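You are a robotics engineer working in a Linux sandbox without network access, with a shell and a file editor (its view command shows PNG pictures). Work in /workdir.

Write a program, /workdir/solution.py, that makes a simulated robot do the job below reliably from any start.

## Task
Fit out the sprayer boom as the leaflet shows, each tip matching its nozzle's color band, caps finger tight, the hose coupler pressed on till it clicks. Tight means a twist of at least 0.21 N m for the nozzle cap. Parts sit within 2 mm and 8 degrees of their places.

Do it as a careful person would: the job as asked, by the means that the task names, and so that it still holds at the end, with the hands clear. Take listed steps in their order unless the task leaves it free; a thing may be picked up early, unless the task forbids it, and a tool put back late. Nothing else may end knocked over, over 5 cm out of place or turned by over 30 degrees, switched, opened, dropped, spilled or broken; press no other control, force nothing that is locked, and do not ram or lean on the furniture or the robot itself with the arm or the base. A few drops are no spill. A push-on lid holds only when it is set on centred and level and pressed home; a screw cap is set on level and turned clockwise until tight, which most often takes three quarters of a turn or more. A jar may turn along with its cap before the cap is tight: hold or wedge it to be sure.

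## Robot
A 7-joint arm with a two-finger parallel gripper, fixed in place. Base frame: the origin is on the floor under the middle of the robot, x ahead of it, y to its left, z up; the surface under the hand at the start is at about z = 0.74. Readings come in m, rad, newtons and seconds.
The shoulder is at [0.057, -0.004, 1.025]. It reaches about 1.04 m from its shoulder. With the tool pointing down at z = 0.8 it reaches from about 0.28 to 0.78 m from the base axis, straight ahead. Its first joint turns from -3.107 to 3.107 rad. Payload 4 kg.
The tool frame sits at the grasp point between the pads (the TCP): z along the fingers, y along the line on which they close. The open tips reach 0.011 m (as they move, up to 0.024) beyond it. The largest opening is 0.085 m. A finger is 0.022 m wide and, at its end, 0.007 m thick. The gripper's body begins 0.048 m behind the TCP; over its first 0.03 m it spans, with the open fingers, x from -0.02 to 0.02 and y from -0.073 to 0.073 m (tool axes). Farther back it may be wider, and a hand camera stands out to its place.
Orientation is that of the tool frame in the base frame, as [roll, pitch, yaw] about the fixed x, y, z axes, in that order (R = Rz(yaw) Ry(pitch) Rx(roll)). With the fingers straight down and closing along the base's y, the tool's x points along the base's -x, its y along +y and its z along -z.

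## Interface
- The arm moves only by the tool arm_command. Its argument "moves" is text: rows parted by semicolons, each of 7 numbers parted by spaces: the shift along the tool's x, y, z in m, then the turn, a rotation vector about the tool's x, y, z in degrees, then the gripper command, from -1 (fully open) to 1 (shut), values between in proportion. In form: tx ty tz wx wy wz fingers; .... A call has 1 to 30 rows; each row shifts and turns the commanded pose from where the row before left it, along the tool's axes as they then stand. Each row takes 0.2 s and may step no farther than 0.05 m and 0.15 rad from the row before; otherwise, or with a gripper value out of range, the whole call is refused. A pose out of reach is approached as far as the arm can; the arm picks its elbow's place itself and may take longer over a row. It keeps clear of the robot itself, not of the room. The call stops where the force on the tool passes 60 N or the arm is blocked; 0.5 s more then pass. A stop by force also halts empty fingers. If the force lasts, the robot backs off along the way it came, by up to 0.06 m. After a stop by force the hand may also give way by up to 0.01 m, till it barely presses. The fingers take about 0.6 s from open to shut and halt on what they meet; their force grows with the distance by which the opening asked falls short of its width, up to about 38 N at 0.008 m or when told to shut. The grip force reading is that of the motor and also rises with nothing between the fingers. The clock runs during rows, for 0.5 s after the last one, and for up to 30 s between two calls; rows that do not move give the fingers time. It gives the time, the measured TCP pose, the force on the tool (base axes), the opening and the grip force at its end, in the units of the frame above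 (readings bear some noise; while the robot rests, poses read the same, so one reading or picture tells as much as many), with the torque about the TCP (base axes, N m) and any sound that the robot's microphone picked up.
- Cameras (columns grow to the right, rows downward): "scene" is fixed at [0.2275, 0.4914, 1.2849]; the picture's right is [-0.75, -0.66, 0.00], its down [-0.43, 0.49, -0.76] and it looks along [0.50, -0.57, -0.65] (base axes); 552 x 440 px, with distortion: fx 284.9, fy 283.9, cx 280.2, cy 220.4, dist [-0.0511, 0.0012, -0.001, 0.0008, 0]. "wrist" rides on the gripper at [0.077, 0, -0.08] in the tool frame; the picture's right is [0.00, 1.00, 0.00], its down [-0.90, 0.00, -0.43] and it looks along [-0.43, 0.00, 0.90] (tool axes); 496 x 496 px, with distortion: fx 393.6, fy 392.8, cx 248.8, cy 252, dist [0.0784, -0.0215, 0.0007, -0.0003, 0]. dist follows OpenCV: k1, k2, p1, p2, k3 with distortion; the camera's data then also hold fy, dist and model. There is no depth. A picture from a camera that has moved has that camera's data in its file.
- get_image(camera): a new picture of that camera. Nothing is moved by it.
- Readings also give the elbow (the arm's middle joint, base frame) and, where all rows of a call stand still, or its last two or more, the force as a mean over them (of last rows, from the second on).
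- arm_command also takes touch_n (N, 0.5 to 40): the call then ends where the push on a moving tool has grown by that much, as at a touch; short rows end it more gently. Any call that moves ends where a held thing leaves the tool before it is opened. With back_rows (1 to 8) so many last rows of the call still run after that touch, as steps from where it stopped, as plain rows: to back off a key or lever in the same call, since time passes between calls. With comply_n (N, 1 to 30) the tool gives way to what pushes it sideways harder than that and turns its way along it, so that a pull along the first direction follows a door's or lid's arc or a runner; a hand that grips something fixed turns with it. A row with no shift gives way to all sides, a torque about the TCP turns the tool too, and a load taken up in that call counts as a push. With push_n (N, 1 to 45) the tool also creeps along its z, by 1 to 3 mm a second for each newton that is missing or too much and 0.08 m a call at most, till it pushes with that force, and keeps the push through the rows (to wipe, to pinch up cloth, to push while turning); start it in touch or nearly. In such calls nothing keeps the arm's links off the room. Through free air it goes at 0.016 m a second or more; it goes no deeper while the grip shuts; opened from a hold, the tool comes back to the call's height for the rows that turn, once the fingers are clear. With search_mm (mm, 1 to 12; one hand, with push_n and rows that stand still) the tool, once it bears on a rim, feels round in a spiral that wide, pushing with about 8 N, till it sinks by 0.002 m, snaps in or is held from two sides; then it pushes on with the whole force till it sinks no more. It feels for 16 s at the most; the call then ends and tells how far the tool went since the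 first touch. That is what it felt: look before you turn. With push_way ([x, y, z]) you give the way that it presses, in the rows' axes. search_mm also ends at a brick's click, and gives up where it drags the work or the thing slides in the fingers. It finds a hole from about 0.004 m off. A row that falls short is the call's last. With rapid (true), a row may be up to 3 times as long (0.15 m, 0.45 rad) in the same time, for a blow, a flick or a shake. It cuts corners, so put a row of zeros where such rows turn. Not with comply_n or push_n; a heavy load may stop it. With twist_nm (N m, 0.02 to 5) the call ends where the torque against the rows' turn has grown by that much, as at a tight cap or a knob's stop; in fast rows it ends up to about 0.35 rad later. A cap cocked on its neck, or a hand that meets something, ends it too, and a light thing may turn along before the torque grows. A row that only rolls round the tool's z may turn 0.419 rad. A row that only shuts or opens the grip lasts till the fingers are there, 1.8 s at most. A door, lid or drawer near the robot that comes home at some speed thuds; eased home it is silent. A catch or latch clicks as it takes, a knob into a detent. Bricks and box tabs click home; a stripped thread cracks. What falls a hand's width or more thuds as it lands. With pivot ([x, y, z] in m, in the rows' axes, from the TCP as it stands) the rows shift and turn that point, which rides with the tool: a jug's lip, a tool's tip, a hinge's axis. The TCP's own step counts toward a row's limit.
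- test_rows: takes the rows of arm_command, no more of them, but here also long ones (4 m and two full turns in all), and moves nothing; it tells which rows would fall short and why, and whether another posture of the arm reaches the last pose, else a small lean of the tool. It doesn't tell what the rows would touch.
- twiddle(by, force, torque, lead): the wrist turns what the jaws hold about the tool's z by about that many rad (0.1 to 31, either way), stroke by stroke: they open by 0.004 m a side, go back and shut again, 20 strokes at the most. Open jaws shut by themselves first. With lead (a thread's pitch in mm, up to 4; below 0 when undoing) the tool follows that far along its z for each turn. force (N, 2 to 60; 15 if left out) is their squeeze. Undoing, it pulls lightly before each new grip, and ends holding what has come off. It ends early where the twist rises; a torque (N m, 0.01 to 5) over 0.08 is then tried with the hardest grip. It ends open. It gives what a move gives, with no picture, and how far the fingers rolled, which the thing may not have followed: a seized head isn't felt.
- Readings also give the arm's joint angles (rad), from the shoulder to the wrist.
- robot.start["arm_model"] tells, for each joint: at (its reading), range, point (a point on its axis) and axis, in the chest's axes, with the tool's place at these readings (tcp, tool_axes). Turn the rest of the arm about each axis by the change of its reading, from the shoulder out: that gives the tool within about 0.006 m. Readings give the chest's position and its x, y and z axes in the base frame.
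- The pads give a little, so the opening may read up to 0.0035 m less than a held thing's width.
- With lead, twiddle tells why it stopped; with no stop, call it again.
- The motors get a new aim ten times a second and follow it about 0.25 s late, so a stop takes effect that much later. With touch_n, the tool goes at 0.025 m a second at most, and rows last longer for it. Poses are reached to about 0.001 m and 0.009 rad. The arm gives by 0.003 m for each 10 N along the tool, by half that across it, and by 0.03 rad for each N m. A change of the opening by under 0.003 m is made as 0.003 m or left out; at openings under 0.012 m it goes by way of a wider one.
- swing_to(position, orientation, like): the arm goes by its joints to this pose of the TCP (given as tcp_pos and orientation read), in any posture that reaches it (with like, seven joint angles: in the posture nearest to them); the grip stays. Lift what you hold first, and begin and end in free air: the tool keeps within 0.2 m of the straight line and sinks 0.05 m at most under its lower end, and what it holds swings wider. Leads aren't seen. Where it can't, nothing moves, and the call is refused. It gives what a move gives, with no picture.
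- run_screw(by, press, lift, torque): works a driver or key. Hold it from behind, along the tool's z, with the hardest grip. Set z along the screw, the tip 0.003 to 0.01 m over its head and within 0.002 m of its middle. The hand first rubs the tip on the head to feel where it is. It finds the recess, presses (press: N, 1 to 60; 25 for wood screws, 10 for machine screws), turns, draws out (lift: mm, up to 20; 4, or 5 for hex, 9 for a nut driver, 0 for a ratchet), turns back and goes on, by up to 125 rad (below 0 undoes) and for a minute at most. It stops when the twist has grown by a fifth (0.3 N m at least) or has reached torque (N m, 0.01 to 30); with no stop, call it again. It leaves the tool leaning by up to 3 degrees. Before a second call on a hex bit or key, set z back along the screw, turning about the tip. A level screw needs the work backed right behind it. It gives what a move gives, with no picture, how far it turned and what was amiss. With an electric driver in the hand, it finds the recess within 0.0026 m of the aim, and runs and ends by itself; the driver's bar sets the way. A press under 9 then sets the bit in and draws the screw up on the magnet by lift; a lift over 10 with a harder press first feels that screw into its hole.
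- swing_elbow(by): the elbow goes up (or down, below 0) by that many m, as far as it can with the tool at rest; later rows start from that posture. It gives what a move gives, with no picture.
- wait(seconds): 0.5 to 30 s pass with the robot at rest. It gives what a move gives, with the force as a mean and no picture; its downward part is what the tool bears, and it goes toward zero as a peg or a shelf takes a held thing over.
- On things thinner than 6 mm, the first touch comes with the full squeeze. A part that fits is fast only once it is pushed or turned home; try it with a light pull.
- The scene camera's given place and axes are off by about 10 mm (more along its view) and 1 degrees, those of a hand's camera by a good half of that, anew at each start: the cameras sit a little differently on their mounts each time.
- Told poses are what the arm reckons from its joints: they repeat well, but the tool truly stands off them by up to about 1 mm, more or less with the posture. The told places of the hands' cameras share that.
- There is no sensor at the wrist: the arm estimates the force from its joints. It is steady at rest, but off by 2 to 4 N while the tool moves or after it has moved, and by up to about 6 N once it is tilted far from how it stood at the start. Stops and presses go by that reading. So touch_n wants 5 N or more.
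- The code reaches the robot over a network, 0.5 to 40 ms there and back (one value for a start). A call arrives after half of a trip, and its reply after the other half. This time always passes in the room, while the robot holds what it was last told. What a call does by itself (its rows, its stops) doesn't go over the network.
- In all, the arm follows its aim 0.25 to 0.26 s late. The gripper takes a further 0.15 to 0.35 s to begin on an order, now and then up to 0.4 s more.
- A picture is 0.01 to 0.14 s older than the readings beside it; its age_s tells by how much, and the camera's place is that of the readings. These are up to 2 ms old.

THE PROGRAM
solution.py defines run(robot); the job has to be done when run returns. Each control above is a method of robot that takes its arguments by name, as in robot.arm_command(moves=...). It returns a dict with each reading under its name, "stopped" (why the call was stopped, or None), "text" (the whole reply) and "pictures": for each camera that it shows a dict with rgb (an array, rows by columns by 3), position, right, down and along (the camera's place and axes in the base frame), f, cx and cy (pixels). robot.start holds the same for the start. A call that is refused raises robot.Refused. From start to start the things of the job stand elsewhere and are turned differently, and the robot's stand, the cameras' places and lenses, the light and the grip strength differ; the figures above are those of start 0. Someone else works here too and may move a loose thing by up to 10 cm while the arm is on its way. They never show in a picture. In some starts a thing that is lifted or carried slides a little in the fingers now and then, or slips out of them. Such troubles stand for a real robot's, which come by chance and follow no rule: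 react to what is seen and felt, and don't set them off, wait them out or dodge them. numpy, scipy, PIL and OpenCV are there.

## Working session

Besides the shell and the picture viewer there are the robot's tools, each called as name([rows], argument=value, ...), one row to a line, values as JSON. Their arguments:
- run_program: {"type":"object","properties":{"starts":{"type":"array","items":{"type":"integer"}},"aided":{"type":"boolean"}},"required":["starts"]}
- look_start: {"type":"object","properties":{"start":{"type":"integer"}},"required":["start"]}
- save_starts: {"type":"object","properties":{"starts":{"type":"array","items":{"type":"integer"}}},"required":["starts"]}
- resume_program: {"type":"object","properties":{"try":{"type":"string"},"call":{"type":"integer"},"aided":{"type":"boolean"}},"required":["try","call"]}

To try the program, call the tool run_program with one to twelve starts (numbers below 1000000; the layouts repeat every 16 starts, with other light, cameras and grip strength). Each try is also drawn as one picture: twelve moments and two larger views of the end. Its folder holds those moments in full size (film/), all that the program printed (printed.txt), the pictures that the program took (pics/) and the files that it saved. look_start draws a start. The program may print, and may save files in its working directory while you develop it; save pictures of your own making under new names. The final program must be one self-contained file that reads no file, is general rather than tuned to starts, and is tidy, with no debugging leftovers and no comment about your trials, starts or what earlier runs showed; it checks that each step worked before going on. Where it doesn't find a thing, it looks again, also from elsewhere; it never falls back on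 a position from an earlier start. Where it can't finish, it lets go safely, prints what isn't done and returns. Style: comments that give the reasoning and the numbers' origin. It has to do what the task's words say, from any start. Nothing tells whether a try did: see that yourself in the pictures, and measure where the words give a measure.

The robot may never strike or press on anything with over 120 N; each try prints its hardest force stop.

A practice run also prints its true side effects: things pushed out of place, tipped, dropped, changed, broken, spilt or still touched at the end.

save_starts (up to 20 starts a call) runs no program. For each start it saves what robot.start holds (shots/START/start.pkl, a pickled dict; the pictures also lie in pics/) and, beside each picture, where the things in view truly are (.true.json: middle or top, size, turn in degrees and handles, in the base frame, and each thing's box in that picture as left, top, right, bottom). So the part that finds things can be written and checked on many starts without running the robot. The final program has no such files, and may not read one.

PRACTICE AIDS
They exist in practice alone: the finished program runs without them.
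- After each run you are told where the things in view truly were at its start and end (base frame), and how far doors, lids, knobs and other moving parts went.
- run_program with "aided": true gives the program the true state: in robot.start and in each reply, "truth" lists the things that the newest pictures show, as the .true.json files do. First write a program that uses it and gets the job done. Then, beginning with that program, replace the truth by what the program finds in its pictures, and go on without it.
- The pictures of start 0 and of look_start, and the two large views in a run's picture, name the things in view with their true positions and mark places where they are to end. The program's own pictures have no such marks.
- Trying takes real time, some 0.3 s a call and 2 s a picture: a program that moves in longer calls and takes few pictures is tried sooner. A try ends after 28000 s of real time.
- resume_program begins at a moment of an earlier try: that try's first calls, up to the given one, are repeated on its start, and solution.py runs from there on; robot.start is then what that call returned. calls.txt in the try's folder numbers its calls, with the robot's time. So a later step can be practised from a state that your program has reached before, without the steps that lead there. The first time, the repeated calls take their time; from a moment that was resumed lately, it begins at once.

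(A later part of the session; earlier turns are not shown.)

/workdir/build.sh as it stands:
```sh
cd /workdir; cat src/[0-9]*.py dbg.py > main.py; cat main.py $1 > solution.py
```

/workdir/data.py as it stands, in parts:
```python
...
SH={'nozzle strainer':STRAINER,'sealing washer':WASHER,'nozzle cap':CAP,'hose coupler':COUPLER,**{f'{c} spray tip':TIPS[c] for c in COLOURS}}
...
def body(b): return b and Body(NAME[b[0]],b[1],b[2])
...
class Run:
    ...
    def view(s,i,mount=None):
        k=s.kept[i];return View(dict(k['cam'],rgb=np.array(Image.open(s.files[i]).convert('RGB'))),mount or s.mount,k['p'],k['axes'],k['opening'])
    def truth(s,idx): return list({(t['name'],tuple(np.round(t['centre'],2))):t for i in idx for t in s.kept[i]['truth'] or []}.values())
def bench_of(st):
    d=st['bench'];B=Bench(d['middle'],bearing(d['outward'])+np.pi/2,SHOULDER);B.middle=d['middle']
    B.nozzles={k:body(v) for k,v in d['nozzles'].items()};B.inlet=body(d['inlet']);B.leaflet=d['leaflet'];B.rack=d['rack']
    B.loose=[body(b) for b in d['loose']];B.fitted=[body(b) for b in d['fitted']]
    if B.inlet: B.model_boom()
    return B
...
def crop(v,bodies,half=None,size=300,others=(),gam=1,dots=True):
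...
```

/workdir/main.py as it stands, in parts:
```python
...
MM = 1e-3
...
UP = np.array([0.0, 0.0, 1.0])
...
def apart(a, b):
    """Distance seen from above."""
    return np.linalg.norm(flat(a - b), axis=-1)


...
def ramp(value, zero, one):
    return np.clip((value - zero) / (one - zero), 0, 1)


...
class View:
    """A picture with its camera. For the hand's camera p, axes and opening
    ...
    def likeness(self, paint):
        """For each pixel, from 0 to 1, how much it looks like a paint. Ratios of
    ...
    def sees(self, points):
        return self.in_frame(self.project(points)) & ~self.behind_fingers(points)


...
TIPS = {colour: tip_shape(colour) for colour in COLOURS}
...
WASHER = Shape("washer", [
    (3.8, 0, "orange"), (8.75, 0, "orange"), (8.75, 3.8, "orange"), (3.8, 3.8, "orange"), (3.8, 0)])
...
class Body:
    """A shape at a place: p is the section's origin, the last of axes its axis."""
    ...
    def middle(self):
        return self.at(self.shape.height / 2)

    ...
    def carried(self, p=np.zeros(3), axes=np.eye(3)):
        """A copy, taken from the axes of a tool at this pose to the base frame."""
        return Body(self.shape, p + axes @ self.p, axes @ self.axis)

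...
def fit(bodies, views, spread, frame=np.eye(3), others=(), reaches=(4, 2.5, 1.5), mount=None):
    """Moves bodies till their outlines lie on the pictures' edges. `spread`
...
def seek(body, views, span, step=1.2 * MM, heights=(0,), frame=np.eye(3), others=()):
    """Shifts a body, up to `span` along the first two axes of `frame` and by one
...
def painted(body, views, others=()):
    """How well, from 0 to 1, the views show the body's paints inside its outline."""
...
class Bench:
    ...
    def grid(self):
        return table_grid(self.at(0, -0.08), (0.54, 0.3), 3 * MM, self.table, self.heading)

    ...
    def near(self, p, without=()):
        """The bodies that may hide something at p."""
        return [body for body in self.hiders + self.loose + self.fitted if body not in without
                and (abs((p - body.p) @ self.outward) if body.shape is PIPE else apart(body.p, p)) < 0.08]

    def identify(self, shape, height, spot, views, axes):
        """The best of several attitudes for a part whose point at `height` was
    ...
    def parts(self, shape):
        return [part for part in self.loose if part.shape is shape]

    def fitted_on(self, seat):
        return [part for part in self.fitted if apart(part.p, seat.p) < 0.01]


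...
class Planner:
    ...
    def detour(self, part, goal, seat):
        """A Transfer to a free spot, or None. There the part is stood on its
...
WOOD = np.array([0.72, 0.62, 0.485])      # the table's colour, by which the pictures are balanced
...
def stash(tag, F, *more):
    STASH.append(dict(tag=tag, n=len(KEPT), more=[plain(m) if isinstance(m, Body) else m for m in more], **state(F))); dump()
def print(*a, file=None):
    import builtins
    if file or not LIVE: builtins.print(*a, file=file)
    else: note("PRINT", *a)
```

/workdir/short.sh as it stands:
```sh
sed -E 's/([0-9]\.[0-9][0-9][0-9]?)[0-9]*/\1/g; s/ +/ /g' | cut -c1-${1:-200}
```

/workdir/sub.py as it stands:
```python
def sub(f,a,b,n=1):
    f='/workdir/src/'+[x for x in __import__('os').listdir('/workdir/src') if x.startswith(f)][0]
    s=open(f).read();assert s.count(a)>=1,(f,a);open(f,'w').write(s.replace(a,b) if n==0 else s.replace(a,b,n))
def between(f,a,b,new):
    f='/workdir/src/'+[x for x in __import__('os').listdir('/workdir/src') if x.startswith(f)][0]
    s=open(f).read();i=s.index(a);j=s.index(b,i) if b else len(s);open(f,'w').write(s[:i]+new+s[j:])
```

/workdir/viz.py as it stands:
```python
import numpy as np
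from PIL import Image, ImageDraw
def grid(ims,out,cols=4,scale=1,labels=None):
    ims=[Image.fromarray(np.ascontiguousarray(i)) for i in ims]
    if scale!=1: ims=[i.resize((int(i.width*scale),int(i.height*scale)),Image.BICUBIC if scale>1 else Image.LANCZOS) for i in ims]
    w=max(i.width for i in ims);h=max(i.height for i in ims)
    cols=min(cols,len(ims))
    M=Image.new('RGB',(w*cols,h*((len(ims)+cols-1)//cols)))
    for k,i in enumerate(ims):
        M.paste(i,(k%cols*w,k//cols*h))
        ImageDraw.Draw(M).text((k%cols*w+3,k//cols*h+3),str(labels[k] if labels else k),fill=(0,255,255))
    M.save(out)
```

run_program(starts=[1,2,10,11,12,13,14,15], aided=true)

```text
start 1: the program ran to its end; ended at 1172 s after 422 calls; force stops 1, the hardest at 60 N; side effects: none; picture: runs/026_start1/film.png
truly, at the start (base frame, m): sealing washer middle [0.402, -0.554, 0.769], turned 178.0 degrees; red spray tip middle [0.267, -0.527, 0.748], turned 99.0 degrees; nozzle strainer middle [0.224, -0.672, 0.764], turned -135.0 degrees; sealing washer middle [0.362, -0.552, 0.769], turned 178.0 degrees; yellow spray tip middle [0.206, -0.547, 0.748], turned 26.0 degrees; nozzle strainer middle [0.495, -0.494, 0.756], turned 14.0 degrees; sealing washer middle [0.322, -0.55, 0.769], turned 178.0 degrees; blue spray tip middle [0.007, -0.63, 0.748], turned -103.0 degrees; nozzle cap middle [0.4, -0.48, 0.748], turned 161.0 degrees; nozzle cap middle [0.01, -0.566, 0.748], turned -151.0 degrees; nozzle cap middle [0.148, -0.5, 0.748], turned -55.0 degrees; hose coupler middle [0.239, -0.611, 0.755], turned 27.0 degrees
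truly, at the end (base frame, m): sealing washer middle [0.118, -0.572, 0.742], turned 1.0 degrees; red spray tip middle [0.44, -0.69, 0.834], turned 61.0 degrees; nozzle strainer middle [0.25, -0.69, 0.806], turned -126.0 degrees; yellow spray tip middle [0.206, -0.547, 0.748], turned 26.0 degrees; sealing washer middle [0.33, -0.602, 0.742], turned 45.0 degrees; nozzle cap middle [0.4, -0.48, 0.748], turned 161.0 degrees; nozzle cap middle [0.01, -0.566, 0.748], turned -151.0 degrees; nozzle cap middle [0.44, -0.69, 0.824], turned -97.0 degrees; hose coupler middle [0.239, -0.611, 0.755], turned 27.0 degrees; nozzle rack middle [0.422, -0.555, 0.756], turned 178.0 degrees; leaflet middle [0.333, -0.897, 0.873], turned 177.0 degrees

start 2: the program ran to its end; ended at 1038 s after 433 calls; force stops 0; side effects: none; picture: runs/026_start2/film.png
truly, at the start (base frame, m): nozzle strainer middle [0.478, 0.26, 0.756], turned -36.0 degrees; sealing washer middle [0.611, 0.322, 0.769], turned -107.0 degrees; red spray tip middle [0.52, -0.082, 0.748], turned -172.0 degrees; nozzle strainer middle [0.557, 0.162, 0.756], turned -33.0 degrees; sealing washer middle [0.599, 0.284, 0.769], turned -107.0 degrees; yellow spray tip middle [0.61, -0.038, 0.748], turned -82.0 degrees; nozzle strainer middle [0.493, 0.329, 0.756], turned -11.0 degrees; sealing washer middle [0.587, 0.246, 0.769], turned -107.0 degrees; blue spray tip middle [0.553, -0.133, 0.748], turned -134.0 degrees; nozzle cap middle [0.488, -0.181, 0.748], turned -136.0 degrees; nozzle cap middle [0.484, 0.114, 0.748], turned 13.0 degrees; nozzle cap middle [0.693, -0.207, 0.748], turned 24.0 degrees; hose coupler middle [0.641, 0.108, 0.755], turned 66.0 degrees; nozzle rack middle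 [0.617, 0.341, 0.756], turned -107.0 degrees
truly, at the end (base frame, m): blue spray tip middle [0.691, -0.09, 0.834], turned -132.0 degrees; nozzle cap middle [0.69, -0.09, 0.824], turned -173.0 degrees; nozzle cap middle [0.69, 0.29, 0.824], turned -23.0 degrees; nozzle cap middle [0.69, 0.1, 0.824], turned 3.0 degrees; hose coupler middle [0.69, 0.005, 0.821], turned 116.0 degrees; leaflet middle [0.915, 0.055, 0.873], turned -92.0 degrees; nozzle rack middle [0.618, 0.341, 0.756], turned -107.0 degrees

start 10: the program ran to its end; ended at 1077 s after 388 calls; force stops 0; side effects: none; picture: runs/026_start10/film.png
truly, at the start (base frame, m): nozzle strainer middle [0.671, 0.412, 0.756], turned 72.0 degrees; sealing washer middle [0.476, 0.251, 0.769], turned -85.0 degrees; red spray tip middle [0.356, -0.052, 0.748], turned 98.0 degrees; nozzle strainer middle [0.352, 0.254, 0.756], turned -26.0 degrees; sealing washer middle [0.479, 0.211, 0.769], turned -85.0 degrees; yellow spray tip middle [0.487, 0.076, 0.748], turned 158.0 degrees; nozzle strainer middle [0.373, 0.194, 0.756], turned 74.0 degrees; sealing washer middle [0.483, 0.171, 0.769], turned -85.0 degrees; blue spray tip middle [0.534, 0.339, 0.748], turned 167.0 degrees; nozzle cap middle [0.36, 0.06, 0.748], turned -177.0 degrees; nozzle cap middle [0.613, -0.147, 0.748], turned -142.0 degrees; nozzle cap middle [0.436, -0.164, 0.748], turned 144.0 degrees; hose coupler middle [0.488, -0.026, 0.755], turned 36.0 degrees; nozzle rack middle [0.474, 0.271, 0.756], turned -85.0 degrees
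truly, at the end (base frame, m): sealing washer middle [0.39, 0.114, 0.742], turned 46.0 degrees; yellow spray tip middle [0.487, 0.076, 0.748], turned 158.0 degrees; sealing washer middle [0.397, 0.032, 0.742], turned -58.0 degrees; nozzle cap middle [0.613, -0.147, 0.748], turned -142.0 degrees; nozzle cap middle [0.436, -0.164, 0.748], turned 144.0 degrees; hose coupler middle [0.488, -0.026, 0.755], turned 36.0 degrees; nozzle rack middle [0.475, 0.27, 0.756], turned -85.0 degrees

start 11: the program ran to its end; ended at 468 s after 266 calls; force stops 0; side effects: none; picture: runs/026_start11/film.png
truly, at the start (base frame, m): nozzle strainer middle [0.659, 0.449, 0.756], turned -179.0 degrees; sealing washer middle [0.631, 0.367, 0.769], turned -87.0 degrees; red spray tip middle [0.69, 0.294, 0.748], turned 14.0 degrees; nozzle strainer middle [0.5, 0.398, 0.756], turned -43.0 degrees; sealing washer middle [0.633, 0.327, 0.769], turned -87.0 degrees; yellow spray tip middle [0.554, -0.005, 0.748], turned 151.0 degrees; nozzle strainer middle [0.654, 0.139, 0.756], turned -46.0 degrees; sealing washer middle [0.635, 0.287, 0.769], turned -87.0 degrees; blue spray tip middle [0.535, 0.062, 0.748], turned 131.0 degrees; nozzle cap middle [0.671, -0.053, 0.748], turned -167.0 degrees; nozzle cap middle [0.527, 0.307, 0.748], turned 45.0 degrees; nozzle cap middle [0.511, 0.127, 0.748], turned 122.0 degrees; hose coupler middle [0.637, 0.196, 0.755], turned -95.0 degrees
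truly, at the end (base frame, m): nozzle rack middle [0.631, 0.387, 0.756], turned -87.0 degrees

start 12: the program ran to its end; ended at 1249 s after 437 calls; force stops 0; side effects: none; picture: runs/026_start12/film.png
truly, at the start (base frame, m): nozzle strainer middle [0.387, -0.39, 0.756], turned 154.0 degrees; sealing washer middle [0.323, -0.473, 0.769], turned 179.0 degrees; red spray tip middle [0.232, -0.413, 0.748], turned -160.0 degrees; nozzle strainer middle [0.267, -0.571, 0.764], turned 163.0 degrees; sealing washer middle [0.283, -0.472, 0.769], turned 179.0 degrees; yellow spray tip middle [-0.045, -0.459, 0.748], turned 39.0 degrees; nozzle strainer middle [0.271, -0.534, 0.756], turned -75.0 degrees; sealing washer middle [0.243, -0.472, 0.769], turned 179.0 degrees; blue spray tip middle [0.314, -0.342, 0.748], turned -26.0 degrees; nozzle cap middle [0.319, -0.538, 0.748], turned 175.0 degrees; nozzle cap middle [0.157, -0.498, 0.748], turned 80.0 degrees; nozzle cap middle [0.218, -0.362, 0.748], turned 141.0 degrees; hose coupler middle [0.08, -0.433, 0.755], turned 18.0 degrees; nozzle rack middle [0.343, -0.474, 0.756], turned 179.0 degrees
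truly, at the end (base frame, m):

start 13: the program ran to its end; ended at 1725 s after 599 calls; force stops 0; side effects: none; picture: runs/026_start13/film.png
truly, at the start (base frame, m): nozzle strainer middle [0.446, 0.415, 0.756], turned 168.0 degrees; sealing washer middle [0.57, 0.25, 0.769], turned -90.0 degrees; red spray tip middle [0.576, 0.116, 0.748], turned -145.0 degrees; nozzle strainer middle [0.768, 0.157, 0.756], turned -27.0 degrees; sealing washer middle [0.57, 0.21, 0.769], turned -90.0 degrees; yellow spray tip middle [0.465, 0.191, 0.748], turned -83.0 degrees; nozzle strainer middle [0.666, 0.421, 0.756], turned -131.0 degrees; sealing washer middle [0.57, 0.17, 0.769], turned -90.0 degrees; blue spray tip middle [0.594, 0.024, 0.748], turned 32.0 degrees; nozzle cap middle [0.634, 0.214, 0.748], turned -163.0 degrees; nozzle cap middle [0.605, -0.03, 0.748], turned -164.0 degrees; nozzle cap middle [0.533, -0.035, 0.748], turned -172.0 degrees; hose coupler middle [0.624, -0.173, 0.755], turned -94.0 degrees; nozzle rack middle [0.57, 0.27, 0.756], turned -90.0 degrees
truly, at the end (base frame, m): blue spray tip middle [0.69, -0.09, 0.834], turned 16.0 degrees; nozzle cap middle [0.69, 0.1, 0.824], turned 126.0 degrees; nozzle cap middle [0.69, -0.09, 0.824], turned 117.0 degrees; nozzle cap middle [0.69, 0.29, 0.824], turned 146.0 degrees; hose coupler middle [0.793, -0.06, 0.756], turned 91.0 degrees; leaflet middle [0.91, 0.113, 0.873], turned -89.0 degrees; nozzle rack middle [0.571, 0.27, 0.756], turned -90.0 degrees

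start 14: the program ran to its end; ended at 995 s after 434 calls; force stops 0; side effects: none; picture: runs/026_start14/film.png
truly, at the start (base frame, m): nozzle strainer middle [0.457, 0.311, 0.756], turned -115.0 degrees; sealing washer middle [0.571, 0.247, 0.769], turned -85.0 degrees; red spray tip middle [0.528, -0.259, 0.748], turned 55.0 degrees; nozzle strainer middle [0.635, 0.237, 0.756], turned -35.0 degrees; sealing washer middle [0.574, 0.207, 0.769], turned -85.0 degrees; yellow spray tip middle [0.466, 0.253, 0.748], turned 69.0 degrees; nozzle strainer middle [0.62, -0.048, 0.756], turned -172.0 degrees; sealing washer middle [0.577, 0.167, 0.769], turned -85.0 degrees; blue spray tip middle [0.572, 0.035, 0.748], turned -27.0 degrees; nozzle cap middle [0.477, -0.112, 0.748], turned 103.0 degrees; nozzle cap middle [0.506, 0.022, 0.748], turned 1.0 degrees; nozzle cap middle [0.542, -0.047, 0.748], turned 103.0 degrees; hose coupler middle [0.477, -0.047, 0.755], turned 9.0 degrees; bump knob middle [0.51, -0.47, 0.751], turned -90.0 degrees; wound spool middle [0.6, -0.55, 0.765], turned -90.0 degrees
truly, at the end (base frame, m): red spray tip middle [0.69, 0.291, 0.834], turned 104.0 degrees; blue spray tip middle [0.69, -0.09, 0.834], turned -41.0 degrees; nozzle cap middle [0.69, 0.1, 0.824], turned 83.0 degrees; nozzle cap middle [0.69, -0.09, 0.824], turned -79.0 degrees; nozzle cap middle [0.69, 0.29, 0.824], turned 55.0 degrees; hose coupler middle [0.69, 0.005, 0.821], turned 109.0 degrees; leaflet middle [0.906, 0.155, 0.873], turned -90.0 degrees; nozzle rack middle [0.569, 0.267, 0.756], turned -85.0 degrees

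start 15: the program ran to its end; ended at 1136 s after 428 calls; force stops 1, the hardest at 60 N; side effects: none; picture: runs/026_start15/film.png
truly, at the start (base frame, m): nozzle strainer middle [0.604, -0.024, 0.756], turned 31.0 degrees; sealing washer middle [0.554, 0.325, 0.769], turned -93.0 degrees; red spray tip middle [0.49, -0.098, 0.748], turned 53.0 degrees; nozzle strainer middle [0.452, 0.367, 0.756], turned 53.0 degrees; sealing washer middle [0.552, 0.285, 0.769], turned -93.0 degrees; yellow spray tip middle [0.566, 0.069, 0.748], turned -85.0 degrees; nozzle strainer middle [0.561, 0.183, 0.756], turned 69.0 degrees; sealing washer middle [0.549, 0.245, 0.769], turned -93.0 degrees; blue spray tip middle [0.604, 0.029, 0.748], turned -42.0 degrees; nozzle cap middle [0.598, 0.12, 0.748], turned -66.0 degrees; nozzle cap middle [0.468, 0.258, 0.748], turned -16.0 degrees; nozzle cap middle [0.489, 0.047, 0.748], turned -125.0 degrees; hose coupler middle [0.621, -0.148, 0.755], turned -23.0 degrees; nozzle rack middle [0.555, 0.345, 0.756], turned -93.0 degrees
truly, at the end (base frame, m): sealing washer middle [0.489, 0.028, 0.742], turned -9.0 degrees; sealing washer middle [0.493, 0.119, 0.742], turned -111.0 degrees; yellow spray tip middle [0.566, 0.069, 0.748], turned -85.0 degrees; blue spray tip middle [0.604, 0.029, 0.748], turned -42.0 degrees; nozzle cap middle [0.598, 0.12, 0.748], turned -66.0 degrees; nozzle cap middle [0.69, 0.34, 0.824], turned -102.0 degrees; nozzle cap middle [0.531, -0.049, 0.748], turned -140.0 degrees; hose coupler middle [0.621, -0.148, 0.755], turned -23.0 degrees; nozzle rack middle [0.558, 0.346, 0.756], turned -93.0 degrees; leaflet middle [0.887, 0.148, 0.873], turned -90.0 degrees
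```

```bash
cd /workdir && cat > lg.sh <<'E'
# brief log: steps and troubles
for d in "$@"; do echo "== $d"; grep -E "^the |^TROUBLE|^PRINT (Giv|The)|detour" runs/$d/log.txt | sed -E 's/^the ([a-z]+ )?([a-z]+) on the ([a-z]).*pitch (-?[0-9]+).*/\2>\3(\4)/; s/^TROUBLE (the )?/!/; s/ detour.*/detour/; s/is not where it was seen/moved/; s/Not done.*//' | tr '\n' ' ' | cut -c1-1500; echo; done
E
sh lg.sh $(cd runs; ls -d 026*)
```

```text
== 026_start1
strainer>r(-25) washer>r(-20) !washer did not come up washer>r(-20) !washer is not between the pads washer>r(-20) !washer did not come up washer>r(-20) tip>r(-25) cap>r(-25) strainer>b(-5) strainer>y(-5) washer>b(-5) !washer is not between the pads washer>b(-5) !washer is not between the pads detour detour washer>b(-5) !washer is not between the pads washer>b(-5) !washer has slid in the fingers !washer is not in its nozzle washer>b(-5) !washer is not between the pads !washer lies where it cannot be taken washer>b(-5) !washer is not between the pads washer>b(-5) !washer is not between the pads !washer lies where it cannot be taken PRINT Giving up, since the washer lies where it cannot be taken.  

== 026_start10
strainer>r(0) washer>r(0) !washer is not between the pads washer>r(0) !washer is not between the pads washer>r(0) tip>r(0) cap>r(0) strainer>b(0) strainer>y(10) detour detour !washer moved detour !washer is not between the pads detour !washer moved detour !washer is not between the pads detour !washer is not between the pads detour washer>b(0) !washer moved washer>b(0) !washer is not between the pads detour detour !washer did not come up washer>b(0) !washer is not between the pads !washer lies where it cannot be taken PRINT Giving up, since the washer lies where it cannot be taken.  

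== 026_start11
strainer>r(-20) washer>r(-20) !no red tip is to be seen !no red tip is to be seen !no red tip is to be seen PRINT Giving up, since no red tip is to be seen.  

== 026_start12
strainer>r(-5) washer>r(-5) !washer stood askew washer>r(-5) !washer is not between the pads washer>r(-5) !washer did not come up washer>r(-5) tip>r(-5) cap>r(-5) strainer>b(0) strainer>y(-5) !strainer has slid in the fingers strainer>y(0) washer>b(0) !washer did not come up detour !washer is not between the pads detour !washer moved detour washer>b(0) !washer is not between the pads detour detour washer>b(0) !washer is not between the pads washer>b(0) !washer is not between the pads !washer lies where it cannot be taken !washer lies where it cannot be taken !washer lies where it cannot be taken !washer lies where it cannot be taken PRINT Giving up, since the washer lies where it cannot be taken.  

== 026_start13
strainer>r(-5) washer>r(-5) !washer is not between the pads washer>r(-5) !washer did not come up washer>r(-5) tip>r(-5) !red tip stood askew tip>r(-5) cap>r(-5) strainer>b(-10) strainer>y(5) detour detour !washer moved detour washer>b(0) detour detour washer>y(0) tip>b(0) tip>y(0) cap>b(0) cap>y(0) coupler>i(45) !coupler has slid in the fingers !coupler is not on the inlet !coupler lies where it cannot be taken !coupler lies where it cannot be taken !coupler lies where it cannot be taken !coupler lies where it cannot be taken !coupler lies where it cannot be taken !coupler lies where it cannot be taken !coupler lies where it cannot be taken !coupler lies where it cannot be taken PRINT Giving up, since the coupler lies where it cannot be taken.  

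== 026_start14
strainer>r(-5) washer>r(-5) !washer moved washer>r(-5) tip>r(-5) cap>r(-5) strainer>b(0) strainer>y(0) washer>b(0) washer>y(0) tip>b(0) tip>y(0) cap>b(0) cap>y(0) coupler>i(-55) PRINT The boom is fitted out. 

== 026_start15
strainer>r(-10) washer>r(-10) !washer is not between the pads washer>r(-10) tip>r(-10) cap>r(-10) !cap has slid in the fingers cap>r(-10) strainer>b(0) strainer>y(0) washer>b(0) !washer is not between the pads washer>b(0) !washer is not between the pads detour detour !washer is not between the pads detour !washer is not between the pads detour washer>b(0) !washer has slid in the fingers !washer is not in its nozzle washer>b(0) !washer is not between the pads washer>b(0) !washer is not between the pads detour detour !washer moved !washer lies where it cannot be taken PRINT Giving up, since the washer lies where it cannot be taken.  

== 026_start2
strainer>r(-5) washer>r(-5) tip>r(-5) cap>r(-5) strainer>b(0) strainer>y(0) washer>b(0) !washer is not between the pads washer>b(0) washer>y(0) !washer did not go onto its seat tip>b(0) tip>y(0) cap>b(0) cap>y(0) detour coupler>i(45) PRINT The boom is fitted out. 
```

```bash
cd /workdir && grep -h -B1 -A0 "TROUBLE the washer is not between" runs/026*/log.txt | grep opening | awk '{printf "%s/%s ", $2,$3}'; echo; grep -h -B3 "TROUBLE the washer did not come" runs/026*/log.txt | sh short.sh 130 | head -12; grep -v "^find" runs/026_start10/log.txt | sed -n 14,30p | sh short.sh 150;  grep "^find washer" runs/026_start10/log.txt | awk '$0 !~ /None/' | head -14 | sh short.sh
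```

```text
14.000/1.600 14.000/0.100 14.000/0.900 14.000/0.600 12.000/37.700 13.600/0.100 13.600/0.000 11.500/0.800 12.300/0.000 14.700/5.700 23.100/0.100 14.300/8.200 14.700/6.500 15.000/5.500 12.800/0.200 14.800/6.200 13.200/0.100 13.200/0.000 14.800/6.300 12.800/0.000 14.400/1.100 13.100/0.000 13.100/0.300 14.800/5.500 14.800/4.900 14.100/0.100 14.100/0.100 12.700/0.200 
 settle 2 [0.269 0.181 0.447]
 opening 17.200 12.800 [ 0.221 -0.331 -0.397]
 STOP stopped in row 6: the held thing left the tool; the commanded pose is now the measured one stopped in row 6: the held thing 
TROUBLE the washer did not come up
--
 settle 2 [ 0.392 -0.110 0.063]
 opening 15.200 5.100 [ 0.409 -0.094 0.079]
 STOP stopped in row 3: the held thing left the tool; the commanded pose is now the measured one stopped in row 3: the held thing 
TROUBLE the washer did not come up
--
 STOP stopped in row 2: the held thing left the tool; the commanded pose is now the measured one stopped in row 2: the held thing 
 opening 16.100 9.300 [-0.031 0.064 -0.004]
the washer on the red nozzle cost 0.044 pitch 0 off 0.000 [0.475 0.250 0.766] 0.044 0.000 lift 0.000
 relocate 24 washer 0.842 [-0.390 -0.024 0. ]
 settle 2 [-0.074 -0.176 0.472 ]
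 opening 11.500 0.800 [-0.181 0.027 -0.471]
TROUBLE the washer is not between the pads
PRINT Trying again, since the washer is not between the pads.
the washer on the red nozzle cost 0.055 pitch 0 off 0.000 [0.482 0.171 0.766] 0.055 0.000 lift 0.000
 relocate 28 washer 0.821 [ 1.084 -0.293 0. ]
 settle 2 [0.032 0.056 0.472 ]
 STOP stopped in row 2: the held thing left the tool; the commanded pose is now the measured one stopped in row 2: the held thing left the tool; the c
 opening 12.300 0.000 [ 0.072 -0.018 -0.472]
TROUBLE the washer is not between the pads
PRINT Trying again, since the washer is not between the pads.
the washer on the red nozzle cost 0.070 pitch 0 off 0.000 [0.479 0.211 0.766] 0.070 0.000 lift 0.000
 relocate 32 washer 0.804 [ 1.559 -0.494 0. ]
 settle 2 [-0.217 -0.241 0.172]
 opening 17.500 17.200 [-0.307 -0.110 -0.172]
find washer [0.482 0.171 0.771] 0.889 [0. 0. 1.]
find washer [0.479 0.210 0.771] 0.836 [0. 0. 1.]
find washer [0.476 0.252 0.771] 0.877 [0. 0. 1.]
find washer [0.477 0.249 0.771] 0.924 [ 0. -0. -1.]
find washer [0.485 0.170 0.771] 0.912 [ 0. -0. -1.]
find washer [0.394 0.049 0.745] 0.992 [ 0.044 0.999 -0.001]
find washer [0.393 0.048 0.745] 0.985 [0.042 0.999 0.007]
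find washer [0.393 0.049 0.745] 0.992 [-0.044 -0.999 -0.000]
find washer [0.393 0.049 0.745] 0.963 [-0.030 -0.999 0.008]
find washer [0.393 0.049 0.754] 0.969 [-0.021 -0.999 0.001]
find washer [0.388 0.113 0.745] 0.960 [0. 0. 1.]
find washer [0.388 0.112 0.745] 0.948 [ 0. -0. -1.]
find washer [0.396 0.031 0.745] 0.960 [0. 0. 1.]
find washer [0.396 0.032 0.745] 0.977 [ 0. -0. -1.]
```

```bash
cd /workdir && grep -A14 "^the coupler" runs/026_start13/log.txt | sh short.sh 200; grep -A8 "^the strainer on the yellow" runs/026_start{1,12}/log.txt -h | sh short.sh 150;  grep "^find red" runs/026_start11/log.txt | grep -v " 0.000 " | head -5| sh short.sh;  grep -A16 -m1 "^the red tip" runs/026_start13/log.txt | sh short.sh 150; grep -h -B3 -A2 "STOP.*60" runs/026_start{1,15}/log.txt | grep -v "torque\|turns" | sh short.sh 170 | head -20
```

```text
the coupler on the inlet cost 3.608 pitch 45 off 0.000 [ 0.625 -0.147 0.755] 0.181 0.427 lift 0.000
 relocate 79 coupler 0.823 [0.081 0.206 0. ]
 settle 2 [ 0.332 -0.171 -0.036]
 opening 30.800 41.400 [-0.100 0.412 -0.111]
 held 0.123 [ 0.416 -0.016 -0. ]
TROUBLE the coupler has slid in the fingers
 STOP stopped in row 11: the force on the tool changed by as much as was asked; the commanded pose now lies on the row's line, as far along as the tool got stopped in row 11: the force on the tool cha
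PRINT Trying again, since the coupler has slid in the fingers.
 settle 1 [0.313 0.046 0.013]
 fish 26.500
TROUBLE the coupler is not on the inlet
PRINT Trying again, since the coupler is not on the inlet.
find coupler [ 0.796 -0.058 0.763] 0.845 [-0.999 -0.012 0.013]
TROUBLE the coupler lies where it cannot be taken
PRINT Trying again, since the coupler lies where it cannot be taken.
the strainer on the yellow nozzle cost 6.822 pitch -5 off 0.009 [ 0.224 -0.671 0.747] 3.895 1.023 lift 0.796
 relocate 47 strainer 0.825 [-0.120 0.257 0. ]
 settle 1 [ 0.139 -0.11 0.348]
 opening 16.800 18.800 [ 0.168 -0.102 -0.335]
 held 0.845 [-0.381 -0.003 0. ]
 relocate 48 yellow nozzle 0.779 [-0.133 0.019 0. ]
 settle 7 [0.056 0.217 0.046]
 set True [ 0.114 -0.289 -0.046] [-0.9 -0.6 -0.3]
 sits 49 1 1.000 [-0.001 0.224 0. ]
--
the strainer on the yellow nozzle cost 3.145 pitch -5 off 0.007 [ 0.267 -0.571 0.747] 1.775 0.213 lift 0.639
 relocate 52 strainer 0.660 [ 0.159 -0.064 0. ]
 settle 1 [ 0.333 -0.202 0.239]
 opening 16.800 17.300 [ 0.077 -0.399 -0.233]
 held 0.826 [-1.581 -0.331 -0. ]
TROUBLE the strainer has slid in the fingers
 STOP stopped in row 12: the force on the tool changed by as much as was asked; the commanded pose now lies on the row's line, as far along as the too
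PRINT Trying again, since the strainer has slid in the fingers.
find strainer [ 0.178 -0.388 0.771] 0.739 [0. 0. 1.]
the strainer on the yellow nozzle cost 0.000 pitch 0 off 0.000 [ 0.179 -0.388 0.739] 0.000 0.000 lift 0.000
 relocate 57 strainer 0.815 [-0.517 0.227 0. ]
 settle 2 [0.299 0.145 0.106 ]
 opening 16.800 16.700 [-0.113 -0.279 -0.105]
 held 0.833 [-0.050 -0.371 0. ]
 relocate 58 yellow nozzle 0.802 [0.063 0.178 0. ]
 settle 2 [0.150 0.015 0.273]
 set True [ 0.093 -0.340 0.126] [-0.6 0.4 1.8]
 sits 59 1 1.000 [-0.500 -0.114 0. ]
find red tip [0.689 0.292 0.745] 0.521 [0. 0. 1.]
find red tip [0.690 0.295 0.745] 0.364 [0. 0. 1.]
find red tip [0.688 0.293 0.745] 0.161 [-0.518 0.834 -0.187 ]
find red tip [0.688 0.293 0.745] 0.169 [-0.607 0.774 0.176]
find red tip [0.689 0.292 0.745] 0.144 [-0.409 0.838 -0.359]
the red tip on the red nozzle cost 0.613 pitch -5 off 0.000 [0.575 0.116 0.739] 0.105 0.175 lift 0.000
 relocate 35 red tip 0.897 [-0.029 -0.115 0. ]
 settle 2 [ 0.102 -0.359 0.292]
 opening 12.100 19.200 [-0.274 0.200 -0.316]
 held 0.935 [-0.294 -0.057 0. ]
 relocate 36 red nozzle 0.702 [-0.206 0.111 0. ]
 settle 2 [0.142 0.034 0.190]
 set True [ 0.151 -0.021 0.009] [ 0.6 -1.5 0.8]
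 sits 37 1 0.468 [ 0.120 -1.216 0. ]
 sits 40 3 0.441 [-0.747 0.376 0. ]
 settle 1 [0.276 0.359 0.293]
 fish 11.500
TROUBLE the red tip stood askew
 STOP stopped in row 12: the force on the tool changed by as much as was asked; the commanded pose now lies on the row's line, as far along as the too
PRINT Trying again, since the red tip stood askew.
find red tip [0.491 0.059 0.745] 0.882 [0. 0. 1.]
the red tip on the red nozzle cost 0.508 pitch -5 off 0.000 [0.490 0.060 0.739] 0.000 0.175 lift 0.000
the washer on the blue nozzle cost 0.597 pitch -5 off 0.000 [ 0.108 -0.569 0.739] 0.105 0.159 lift 0.476
 relocate 64 washer 1.000 [-0.053 0.266 0. ]
 settle 2 [-0.173 -0.438 -0.262]
 STOP stopped in row 1: the force on the tool passed its limit at 60 N (the readings are from after the stop); the commanded pose is now the measured one stops so far: 1,
 opening 16.800 0.000 [-0.000 0.475 0.263]
 held 0.000 [0. 0. 0.]
--
the washer on the blue nozzle cost 0.000 pitch 0 off 0.000 [0.489 0.030 0.740] 0.000 0.000 lift 0.000
 relocate 65 washer 1.000 [-1.088 1.428 0. ]
 settle 1 [-0.143 -0.094 0.073]
 STOP stopped in row 1: the force on the tool passed its limit at 60 N (the readings are from after the stop); the commanded pose is now the measured one stops so far: 1,
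 opening 16.300 0.200 [-0.150 0.085 -0.073]
 held 0.000 [0. 0. 0.]
```

```bash
cd /workdir && cat > t10.py <<'E'
from data import *
ims=[]
r=Run('026_start13');i=[s for s in r.stash if s['tag']=='over'][-1];v=r.view(i['n']-1);ims.append(crop(v,[body(i['held']).carried(v.p,v.axes)],45*MM,300,gam=.7))
print([t for t in r.kept[i['n']-1]['truth'] if 'coupler' in t['name']][0]['centre'],body(i['held']).carried(v.p,v.axes).middle*1e3)
b=r.stash[-1];ims.append(crop(r.view(b['n']-2),[body(b['more'][0])],100*MM,300))
for i in [s for s in r.stash if s['tag']=='seated' and s['more'][1][0]=='red tip'][:2]: ims.append(crop(r.view(i['n']-1),[body(i['more'][1])],22*MM,300,gam=.7))
r=Run('026_start11');t=Body(TIPS['red'],[.69,.294,.739]);print([x['centre'] for k in r.kept[::8] for x in k['truth'] if 'red' in x['name']][::3])
vs=sorted([v for v in map(r.view,range(60)) if v.sees(t.middle[None])[0]],key=lambda v:np.linalg.norm(v.eye-t.p))[:4]
ims+=[crop(v,[t],50*MM,300) for v in vs]
grid(ims,'v/a.png',4)
E
python t10.py
```

```text
[0.7, -0.009, 0.872] [690.69   5.   873.28]
[[0.69, 0.294, 0.748], [0.69, 0.294, 0.748], [0.69, 0.294, 0.748], [0.69, 0.294, 0.748], [0.69, 0.294, 0.748]]
```

View /workdir/v/a.png

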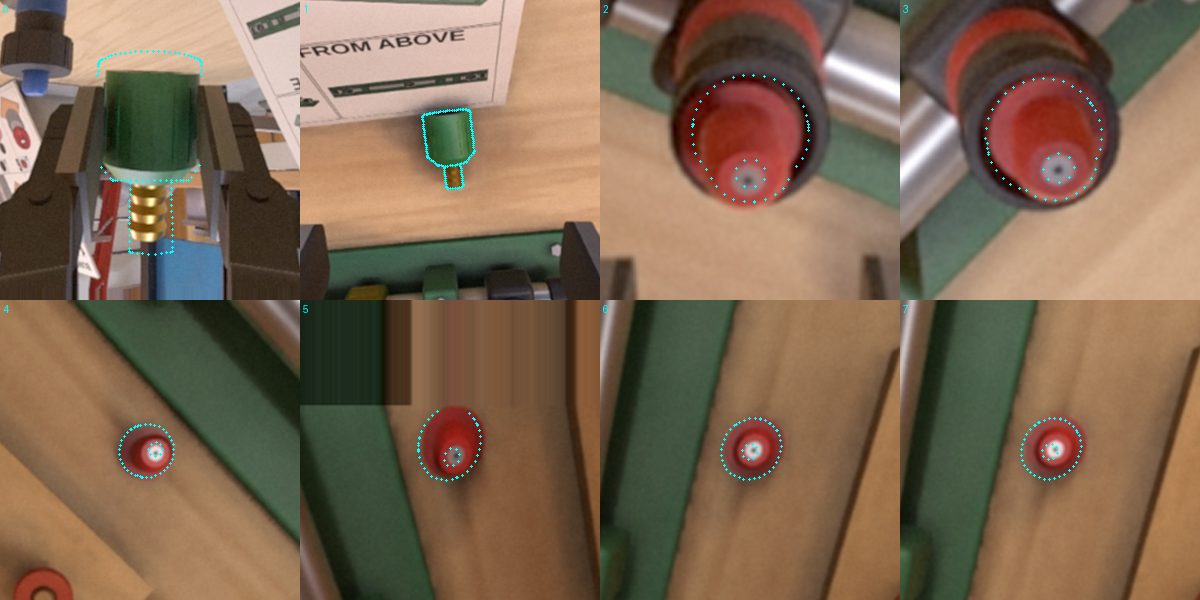

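```bash
cd /workdir && cat > t10.py <<'E'
from data import *
def go(name):
    r=Run(name);B=bench_of(r.stash[0]);vs=[r.view(i) for i in range(21)]
    g=[np.median(np.linalg.norm(np.diff(v.rgb,axis=1),axis=2)) for v in vs];g2=[np.percentile(np.linalg.norm(np.diff(v.rgb,axis=1),axis=2),75) for v in vs]
    o=f"{name} grain {np.median(g):.1f} {np.median(g2):.1f} wood {(WOOD/r.mount.gains).round()}"
    T=[t for t in r.truth(range(21)) if t['name'] in ('red spray tip','nozzle strainer','sealing washer')]
    for th in (8,5,3):
        main.FAINTEST_EDGE=th;q=[]
        for t in T:
            s=SH[t['name']];B.loose=[];q.append(B.identify(s,s.height/2,np.array(t['centre']),vs,[UP])[0])
        fake=[]
        for t in T:
            b=Body(SH[t['name']],np.array(t['centre'])+[.0,.02,-.008]);near=sorted([v for v in vs if v.sees(b.p[None])[0]],key=lambda v:np.linalg.norm(v.eye-b.p))[:4]
            fake.append(fit([b],near,[3,3,2,0,0,0],reaches=(3,2,1.5)))
        o+=f" | {th}: min {min(q):.2f} med {np.median(q):.2f} fake {max(fake):.2f}"
    return o
if __name__=='__main__':
    from multiprocessing import Pool
    for x in Pool(2).imap(go,sys.argv[1:]): print(x)
E
OMP_NUM_THREADS=1 python t10.py $(cd runs; ls -d 026* 020_start[3-9]); grep -B2 -A4 -m1 "TROUBLE" runs/026_start14/log.txt | sh short.sh 120
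```

```text
020_start3 grain 2.4 3.7 wood [198. 151. 108.] | 8: min 0.69 med 0.89 fake 0.15 | 5: min 0.72 med 0.89 fake 0.31 | 3: min 0.72 med 0.89 fake 0.48
020_start4 grain 2.0 3.0 wood [170. 125.  88.] | 8: min 0.82 med 0.89 fake 0.25 | 5: min 0.84 med 0.92 fake 0.38 | 3: min 0.84 med 0.92 fake 0.52
020_start5 grain 2.2 3.3 wood [155. 113.  80.] | 8: min 0.83 med 0.91 fake 0.13 | 5: min 0.83 med 0.92 fake 0.28 | 3: min 0.85 med 0.93 fake 0.50
020_start6 grain 3.3 5.4 wood [181. 137.  98.] | 8: min 0.86 med 0.91 fake 0.31 | 5: min 0.88 med 0.92 fake 0.55 | 3: min 0.89 med 0.93 fake 0.71
020_start7 grain 3.7 5.8 wood [182. 146. 111.] | 8: min 0.70 med 0.85 fake 0.24 | 5: min 0.71 med 0.86 fake 0.48 | 3: min 0.75 med 0.87 fake 0.64
020_start8 grain 1.7 3.0 wood [162. 126.  95.] | 8: min 0.84 med 0.86 fake 0.16 | 5: min 0.84 med 0.89 fake 0.30 | 3: min 0.84 med 0.89 fake 0.44
020_start9 grain 1.7 3.0 wood [154. 122.  92.] | 8: min 0.81 med 0.88 fake 0.09 | 5: min 0.80 med 0.92 fake 0.20 | 3: min 0.82 med 0.92 fake 0.42
026_start1 grain 2.2 3.7 wood [238. 179. 140.] | 8: min 0.87 med 0.94 fake 0.14 | 5: min 0.87 med 0.96 fake 0.30 | 3: min 0.87 med 0.96 fake 0.49
026_start10 grain 3.0 4.7 wood [172. 132.  94.] | 8: min 0.79 med 0.88 fake 0.13 | 5: min 0.82 med 0.86 fake 0.38 | 3: min 0.84 med 0.86 fake 0.65
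026_start11 grain 2.2 3.5 wood [166. 124.  86.] | 8: min 0.51 med 0.85 fake 0.14 | 5: min 0.53 med 0.84 fake 0.30 | 3: min 0.55 med 0.84 fake 0.48
026_start12 grain 1.4 2.4 wood [180. 136.  95.] | 8: min 0.75 med 0.86 fake 0.17 | 5: min 0.76 med 0.87 fake 0.25 | 3: min 0.78 med 0.87 fake 0.34
026_start13 grain 2.4 4.1 wood [181. 136. 102.] | 8: min 0.83 med 0.88 fake 0.10 | 5: min 0.86 med 0.88 fake 0.26 | 3: min 0.87 med 0.89 fake 0.55
026_start14 grain 3.2 4.9 wood [157. 121.  87.] | 8: min 0.68 med 0.86 fake 0.15 | 5: min 0.69 med 0.86 fake 0.42 | 3: min 0.70 med 0.86 fake 0.66
026_start15 grain 3.3 5.4 wood [205. 155. 109.] | 8: min 0.87 med 0.92 fake 0.22 | 5: min 0.88 med 0.93 fake 0.45 | 3: min 0.88 med 0.94 fake 0.66
026_start2 grain 1.4 2.4 wood [173. 135.  95.] | 8: min 0.77 med 0.89 fake 0.12 | 5: min 0.78 med 0.90 fake 0.19 | 3: min 0.80 med 0.90 fake 0.38
the washer on the red nozzle cost 0.684 pitch -5 off 0.000 [0.571 0.247 0.766] 0.053 0.298 lift 0.476
 relocate 24 washer 0.466 [-0.655 -0.888 0. ]
TROUBLE the washer is not where it was seen
PRINT Trying again, since the washer is not where it was seen.
find washer [0.570 0.246 0.763] 0.925 [0. 0. 1.]
the washer on the red nozzle cost 0.693 pitch -5 off 0.000 [0.577 0.167 0.766] 0.061 0.298 lift 0.476
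 relocate 28 washer 0.825 [-0.269 -0.13 0. ]
```

```bash
cd /workdir && cat > t10.py <<'E'
from data import *
ims=[]
def show(v,b,paint,others=()):
    ims.append(crop(v,[b],16*MM,260,others=others));w=View(dict(rgb=np.dstack([v.likeness(paint)*255]*3),f=v.focal[0],fy=v.focal[1],cx=v.middle[0],cy=v.middle[1],dist=v.dist),v.mount,v.p,v.axes,v.opening);ims.append(crop(w,[b],16*MM,260,others=others))
r=Run('026_start11');B=bench_of(r.stash[0]);t=Body(TIPS['red'],[.69,.294,B.table]);print(B.middle*1e3,r.mount.place*1e3)
vs=sorted([v for v in map(r.view,range(21)) if v.sees(t.middle[None])[0]],key=lambda v:np.linalg.norm(v.eye-t.p))[:4]
o=B.near(t.p);print(fit([t],vs,[3,3,2,0,0,0],others=o),painted(t,vs,o),t.p*1e3,[(round(fit([t.carried()],[v],[.01,.01,0,0,0,0],others=o),2),round(painted(t,[v],o),2)) for v in vs])
for v in vs[:3]: show(v,t,'red',o)
r=Run('026_start14');B=bench_of(r.stash[0]);v=r.view(24);t=min(B.parts(WASHER),key=lambda b:apart(b.p,v.p));seek(t,[v],6*MM);print(fit([t],[v],[2,2,0,0,0,0]),painted(t,[v]));show(v,t,'orange')
grid(ims,'v/a.png',4)
E
python t10.py
```

```text
[739.35 199.82 739.61] [ 77.11  -2.82 -74.2 ]
0.5879629629629629 0.892281594571671 [688.99 293.46 740.31] [(np.float64(0.93), np.float64(1.0)), (np.float64(0.37), np.float64(0.6)), (np.float64(0.94), np.float64(1.0)), (np.float64(0.28), np.float64(0.63))]
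0.46551724137931033 1.0
```

View /workdir/v/a.png

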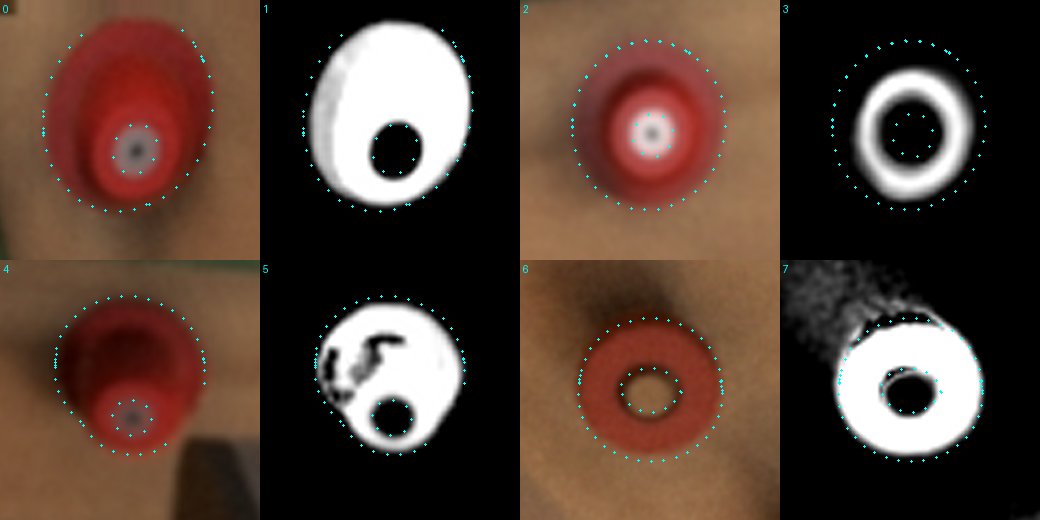

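```bash
cd /workdir && cat > t12.py <<'E'
from data import *
import collections
NAMES=os.environ.get('N','red tip,washer').split(',')
if 'WR' in os.environ:
    ro,ri=map(float,os.environ['WR'].split());WASHER.section[[1,2],0]=ro*MM;WASHER.section[[0,3,4],0]=ri*MM
def go(name):
    r=Run(name);B=bench_of(r.stash[0]);vs=[r.view(i) for i in range(r.stash[0]['n'])];o=[]
    T=[t for t in r.truth(range(len(vs))) if t['name'] in SH and SH[t['name']].name in NAMES];B.loose=[]
    for t in T:
        s=SH[t['name']];o.append(('survey',s.name,name,B.identify(s,s.height/2,np.array(t['centre']),vs,[UP])[0]))
        if s is TIPS['red']: o.append(('fake',s.name,name,-B.identify(WASHER,.002,np.array(t['centre']),vs,[UP])[0]))
    for i,k in enumerate(r.kept):
        if k['who'][0]=='take' and not k['held'] and r.kept[i-1]['who'][0]!='take':
            v=r.view(i);B=bench_of(k);b=min(B.loose,key=lambda b:apart(b.middle,v.p+v.axes[:,2]*.02))
            if b.shape.name in NAMES and any(SH.get(t['name']) is b.shape and np.linalg.norm(t['centre']-b.middle)<.004 for t in k['truth']):
                ot=B.near(b.p,[b]);seek(b,[v],6*MM,others=ot);o.append(('hover',b.shape.name,f'{name}:{i}',fit([b],[v],[2,2,0,0,0,5*b.lying],others=ot)*painted(b,[v],ot)))
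    for st in r.stash:
        if st['tag'] not in ('over','seated'): continue
        i=st['n']-1;B=bench_of(st)
        if st['tag']=='seated':
            seat,b=map(body,st['more']);others=[seat]+B.fitted_on(seat)
        else: b=body(st['held']).carried(r.kept[i]['p'],r.kept[i]['axes']);others=[]
        if b.shape.name in NAMES:
            ok=any(SH.get(t['name']) is b.shape and np.linalg.norm(t['centre']-b.middle)<.003 for t in r.kept[i]['truth'])
            q=fit([b],[r.view(i)],[1,1,0,0,0,0],others=others);o.append((st['tag']+'' if ok else 'not '+st['tag'],b.shape.name,f'{name}:{i}',q if ok else -q))
    return o
if __name__=='__main__':
    from multiprocessing import Pool
    D=collections.defaultdict(list)
    for o in Pool(2).imap(go,sys.argv[1:]):
        for x in o: D[x[1],x[0]].append((x[3],x[2].replace('_start','/')))
    for k in sorted(D):
        L=sorted(D[k]);print(*k,len(L),'med %.2f'%L[len(L)//2][0],'worst',L[0][1],' '.join('%.2f'%x[0] for x in L[:5]))
E
export OMP_NUM_THREADS=1; R=$(cd runs; ls -d 026* 020_start[3-9]); python t12.py $R
python - <<'E'
from sub import *
between('30','            self.likenesses[paint] = {','                "yellow"','''            # Gloss adds white, which leaves the hue: 0 for red, 0.15 for the washers, 0.55 for wood.
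            hue = (g - b) / np.maximum(r - b, 0.01)
            reddish = ramp((g + 0.02) / r, 0.85, 0.7)
            self.likenesses[paint] = {
                "red": lambda: reddish * ramp(hue, 0.3, 0.1),
                "orange": lambda: reddish * ramp(hue, 0.45, 0.25) * ramp(g / r, 0.28, 0.37),
''')
E
sh build.sh; echo; WR="8.6 3.8" python t12.py $R
```

```text
red tip fake 15 med -0.44 worst 026/11 -0.59 -0.57 -0.54 -0.52 -0.50
red tip hover 15 med 1.00 worst 026/13:35 0.90 1.00 1.00 1.00 1.00
red tip not seated 1 med -0.68 worst 020/5:41 -0.68
red tip over 15 med 0.94 worst 020/8:39 0.56 0.71 0.74 0.83 0.84
red tip seated 15 med 0.90 worst 026/13:37 0.47 0.51 0.80 0.80 0.81
red tip survey 15 med 0.95 worst 026/11 0.51 0.90 0.91 0.91 0.93
washer hover 76 med 0.84 worst 026/12:68 0.36 0.37 0.47 0.58 0.60
washer not over 2 med -0.00 worst 026/15:66 -0.00 -0.00
washer not seated 8 med -0.00 worst 026/12:29 -0.25 -0.20 -0.09 -0.00 -0.00
washer over 36 med 0.74 worst 026/13:62 0.47 0.48 0.49 0.49 0.50
washer seated 33 med 0.79 worst 020/7:34 0.56 0.57 0.58 0.64 0.65
washer survey 45 med 0.88 worst 020/7 0.70 0.76 0.77 0.79 0.80

red tip fake 15 med -0.56 worst 026/14 -0.66 -0.66 -0.64 -0.63 -0.61
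red tip hover 15 med 1.00 worst 020/3:35 1.00 1.00 1.00 1.00 1.00
red tip not seated 1 med -0.68 worst 020/5:41 -0.68
red tip over 15 med 0.94 worst 020/8:39 0.44 0.69 0.81 0.83 0.89
red tip seated 15 med 0.79 worst 026/13:37 0.48 0.54 0.64 0.75 0.75
red tip survey 15 med 0.95 worst 026/10 0.89 0.90 0.91 0.93 0.93
washer hover 76 med 0.93 worst 026/12:60 0.64 0.65 0.79 0.81 0.84
washer not over 2 med -0.00 worst 026/15:66 -0.00 -0.00
washer not seated 8 med -0.00 worst 026/12:26 -0.21 -0.20 -0.02 -0.00 -0.00
washer over 36 med 0.92 worst 026/13:62 0.58 0.58 0.61 0.63 0.76
washer seated 33 med 0.83 worst 026/14:47 0.56 0.64 0.65 0.69 0.75
washer survey 45 med 0.90 worst 026/11 0.79 0.84 0.84 0.84 0.85
```

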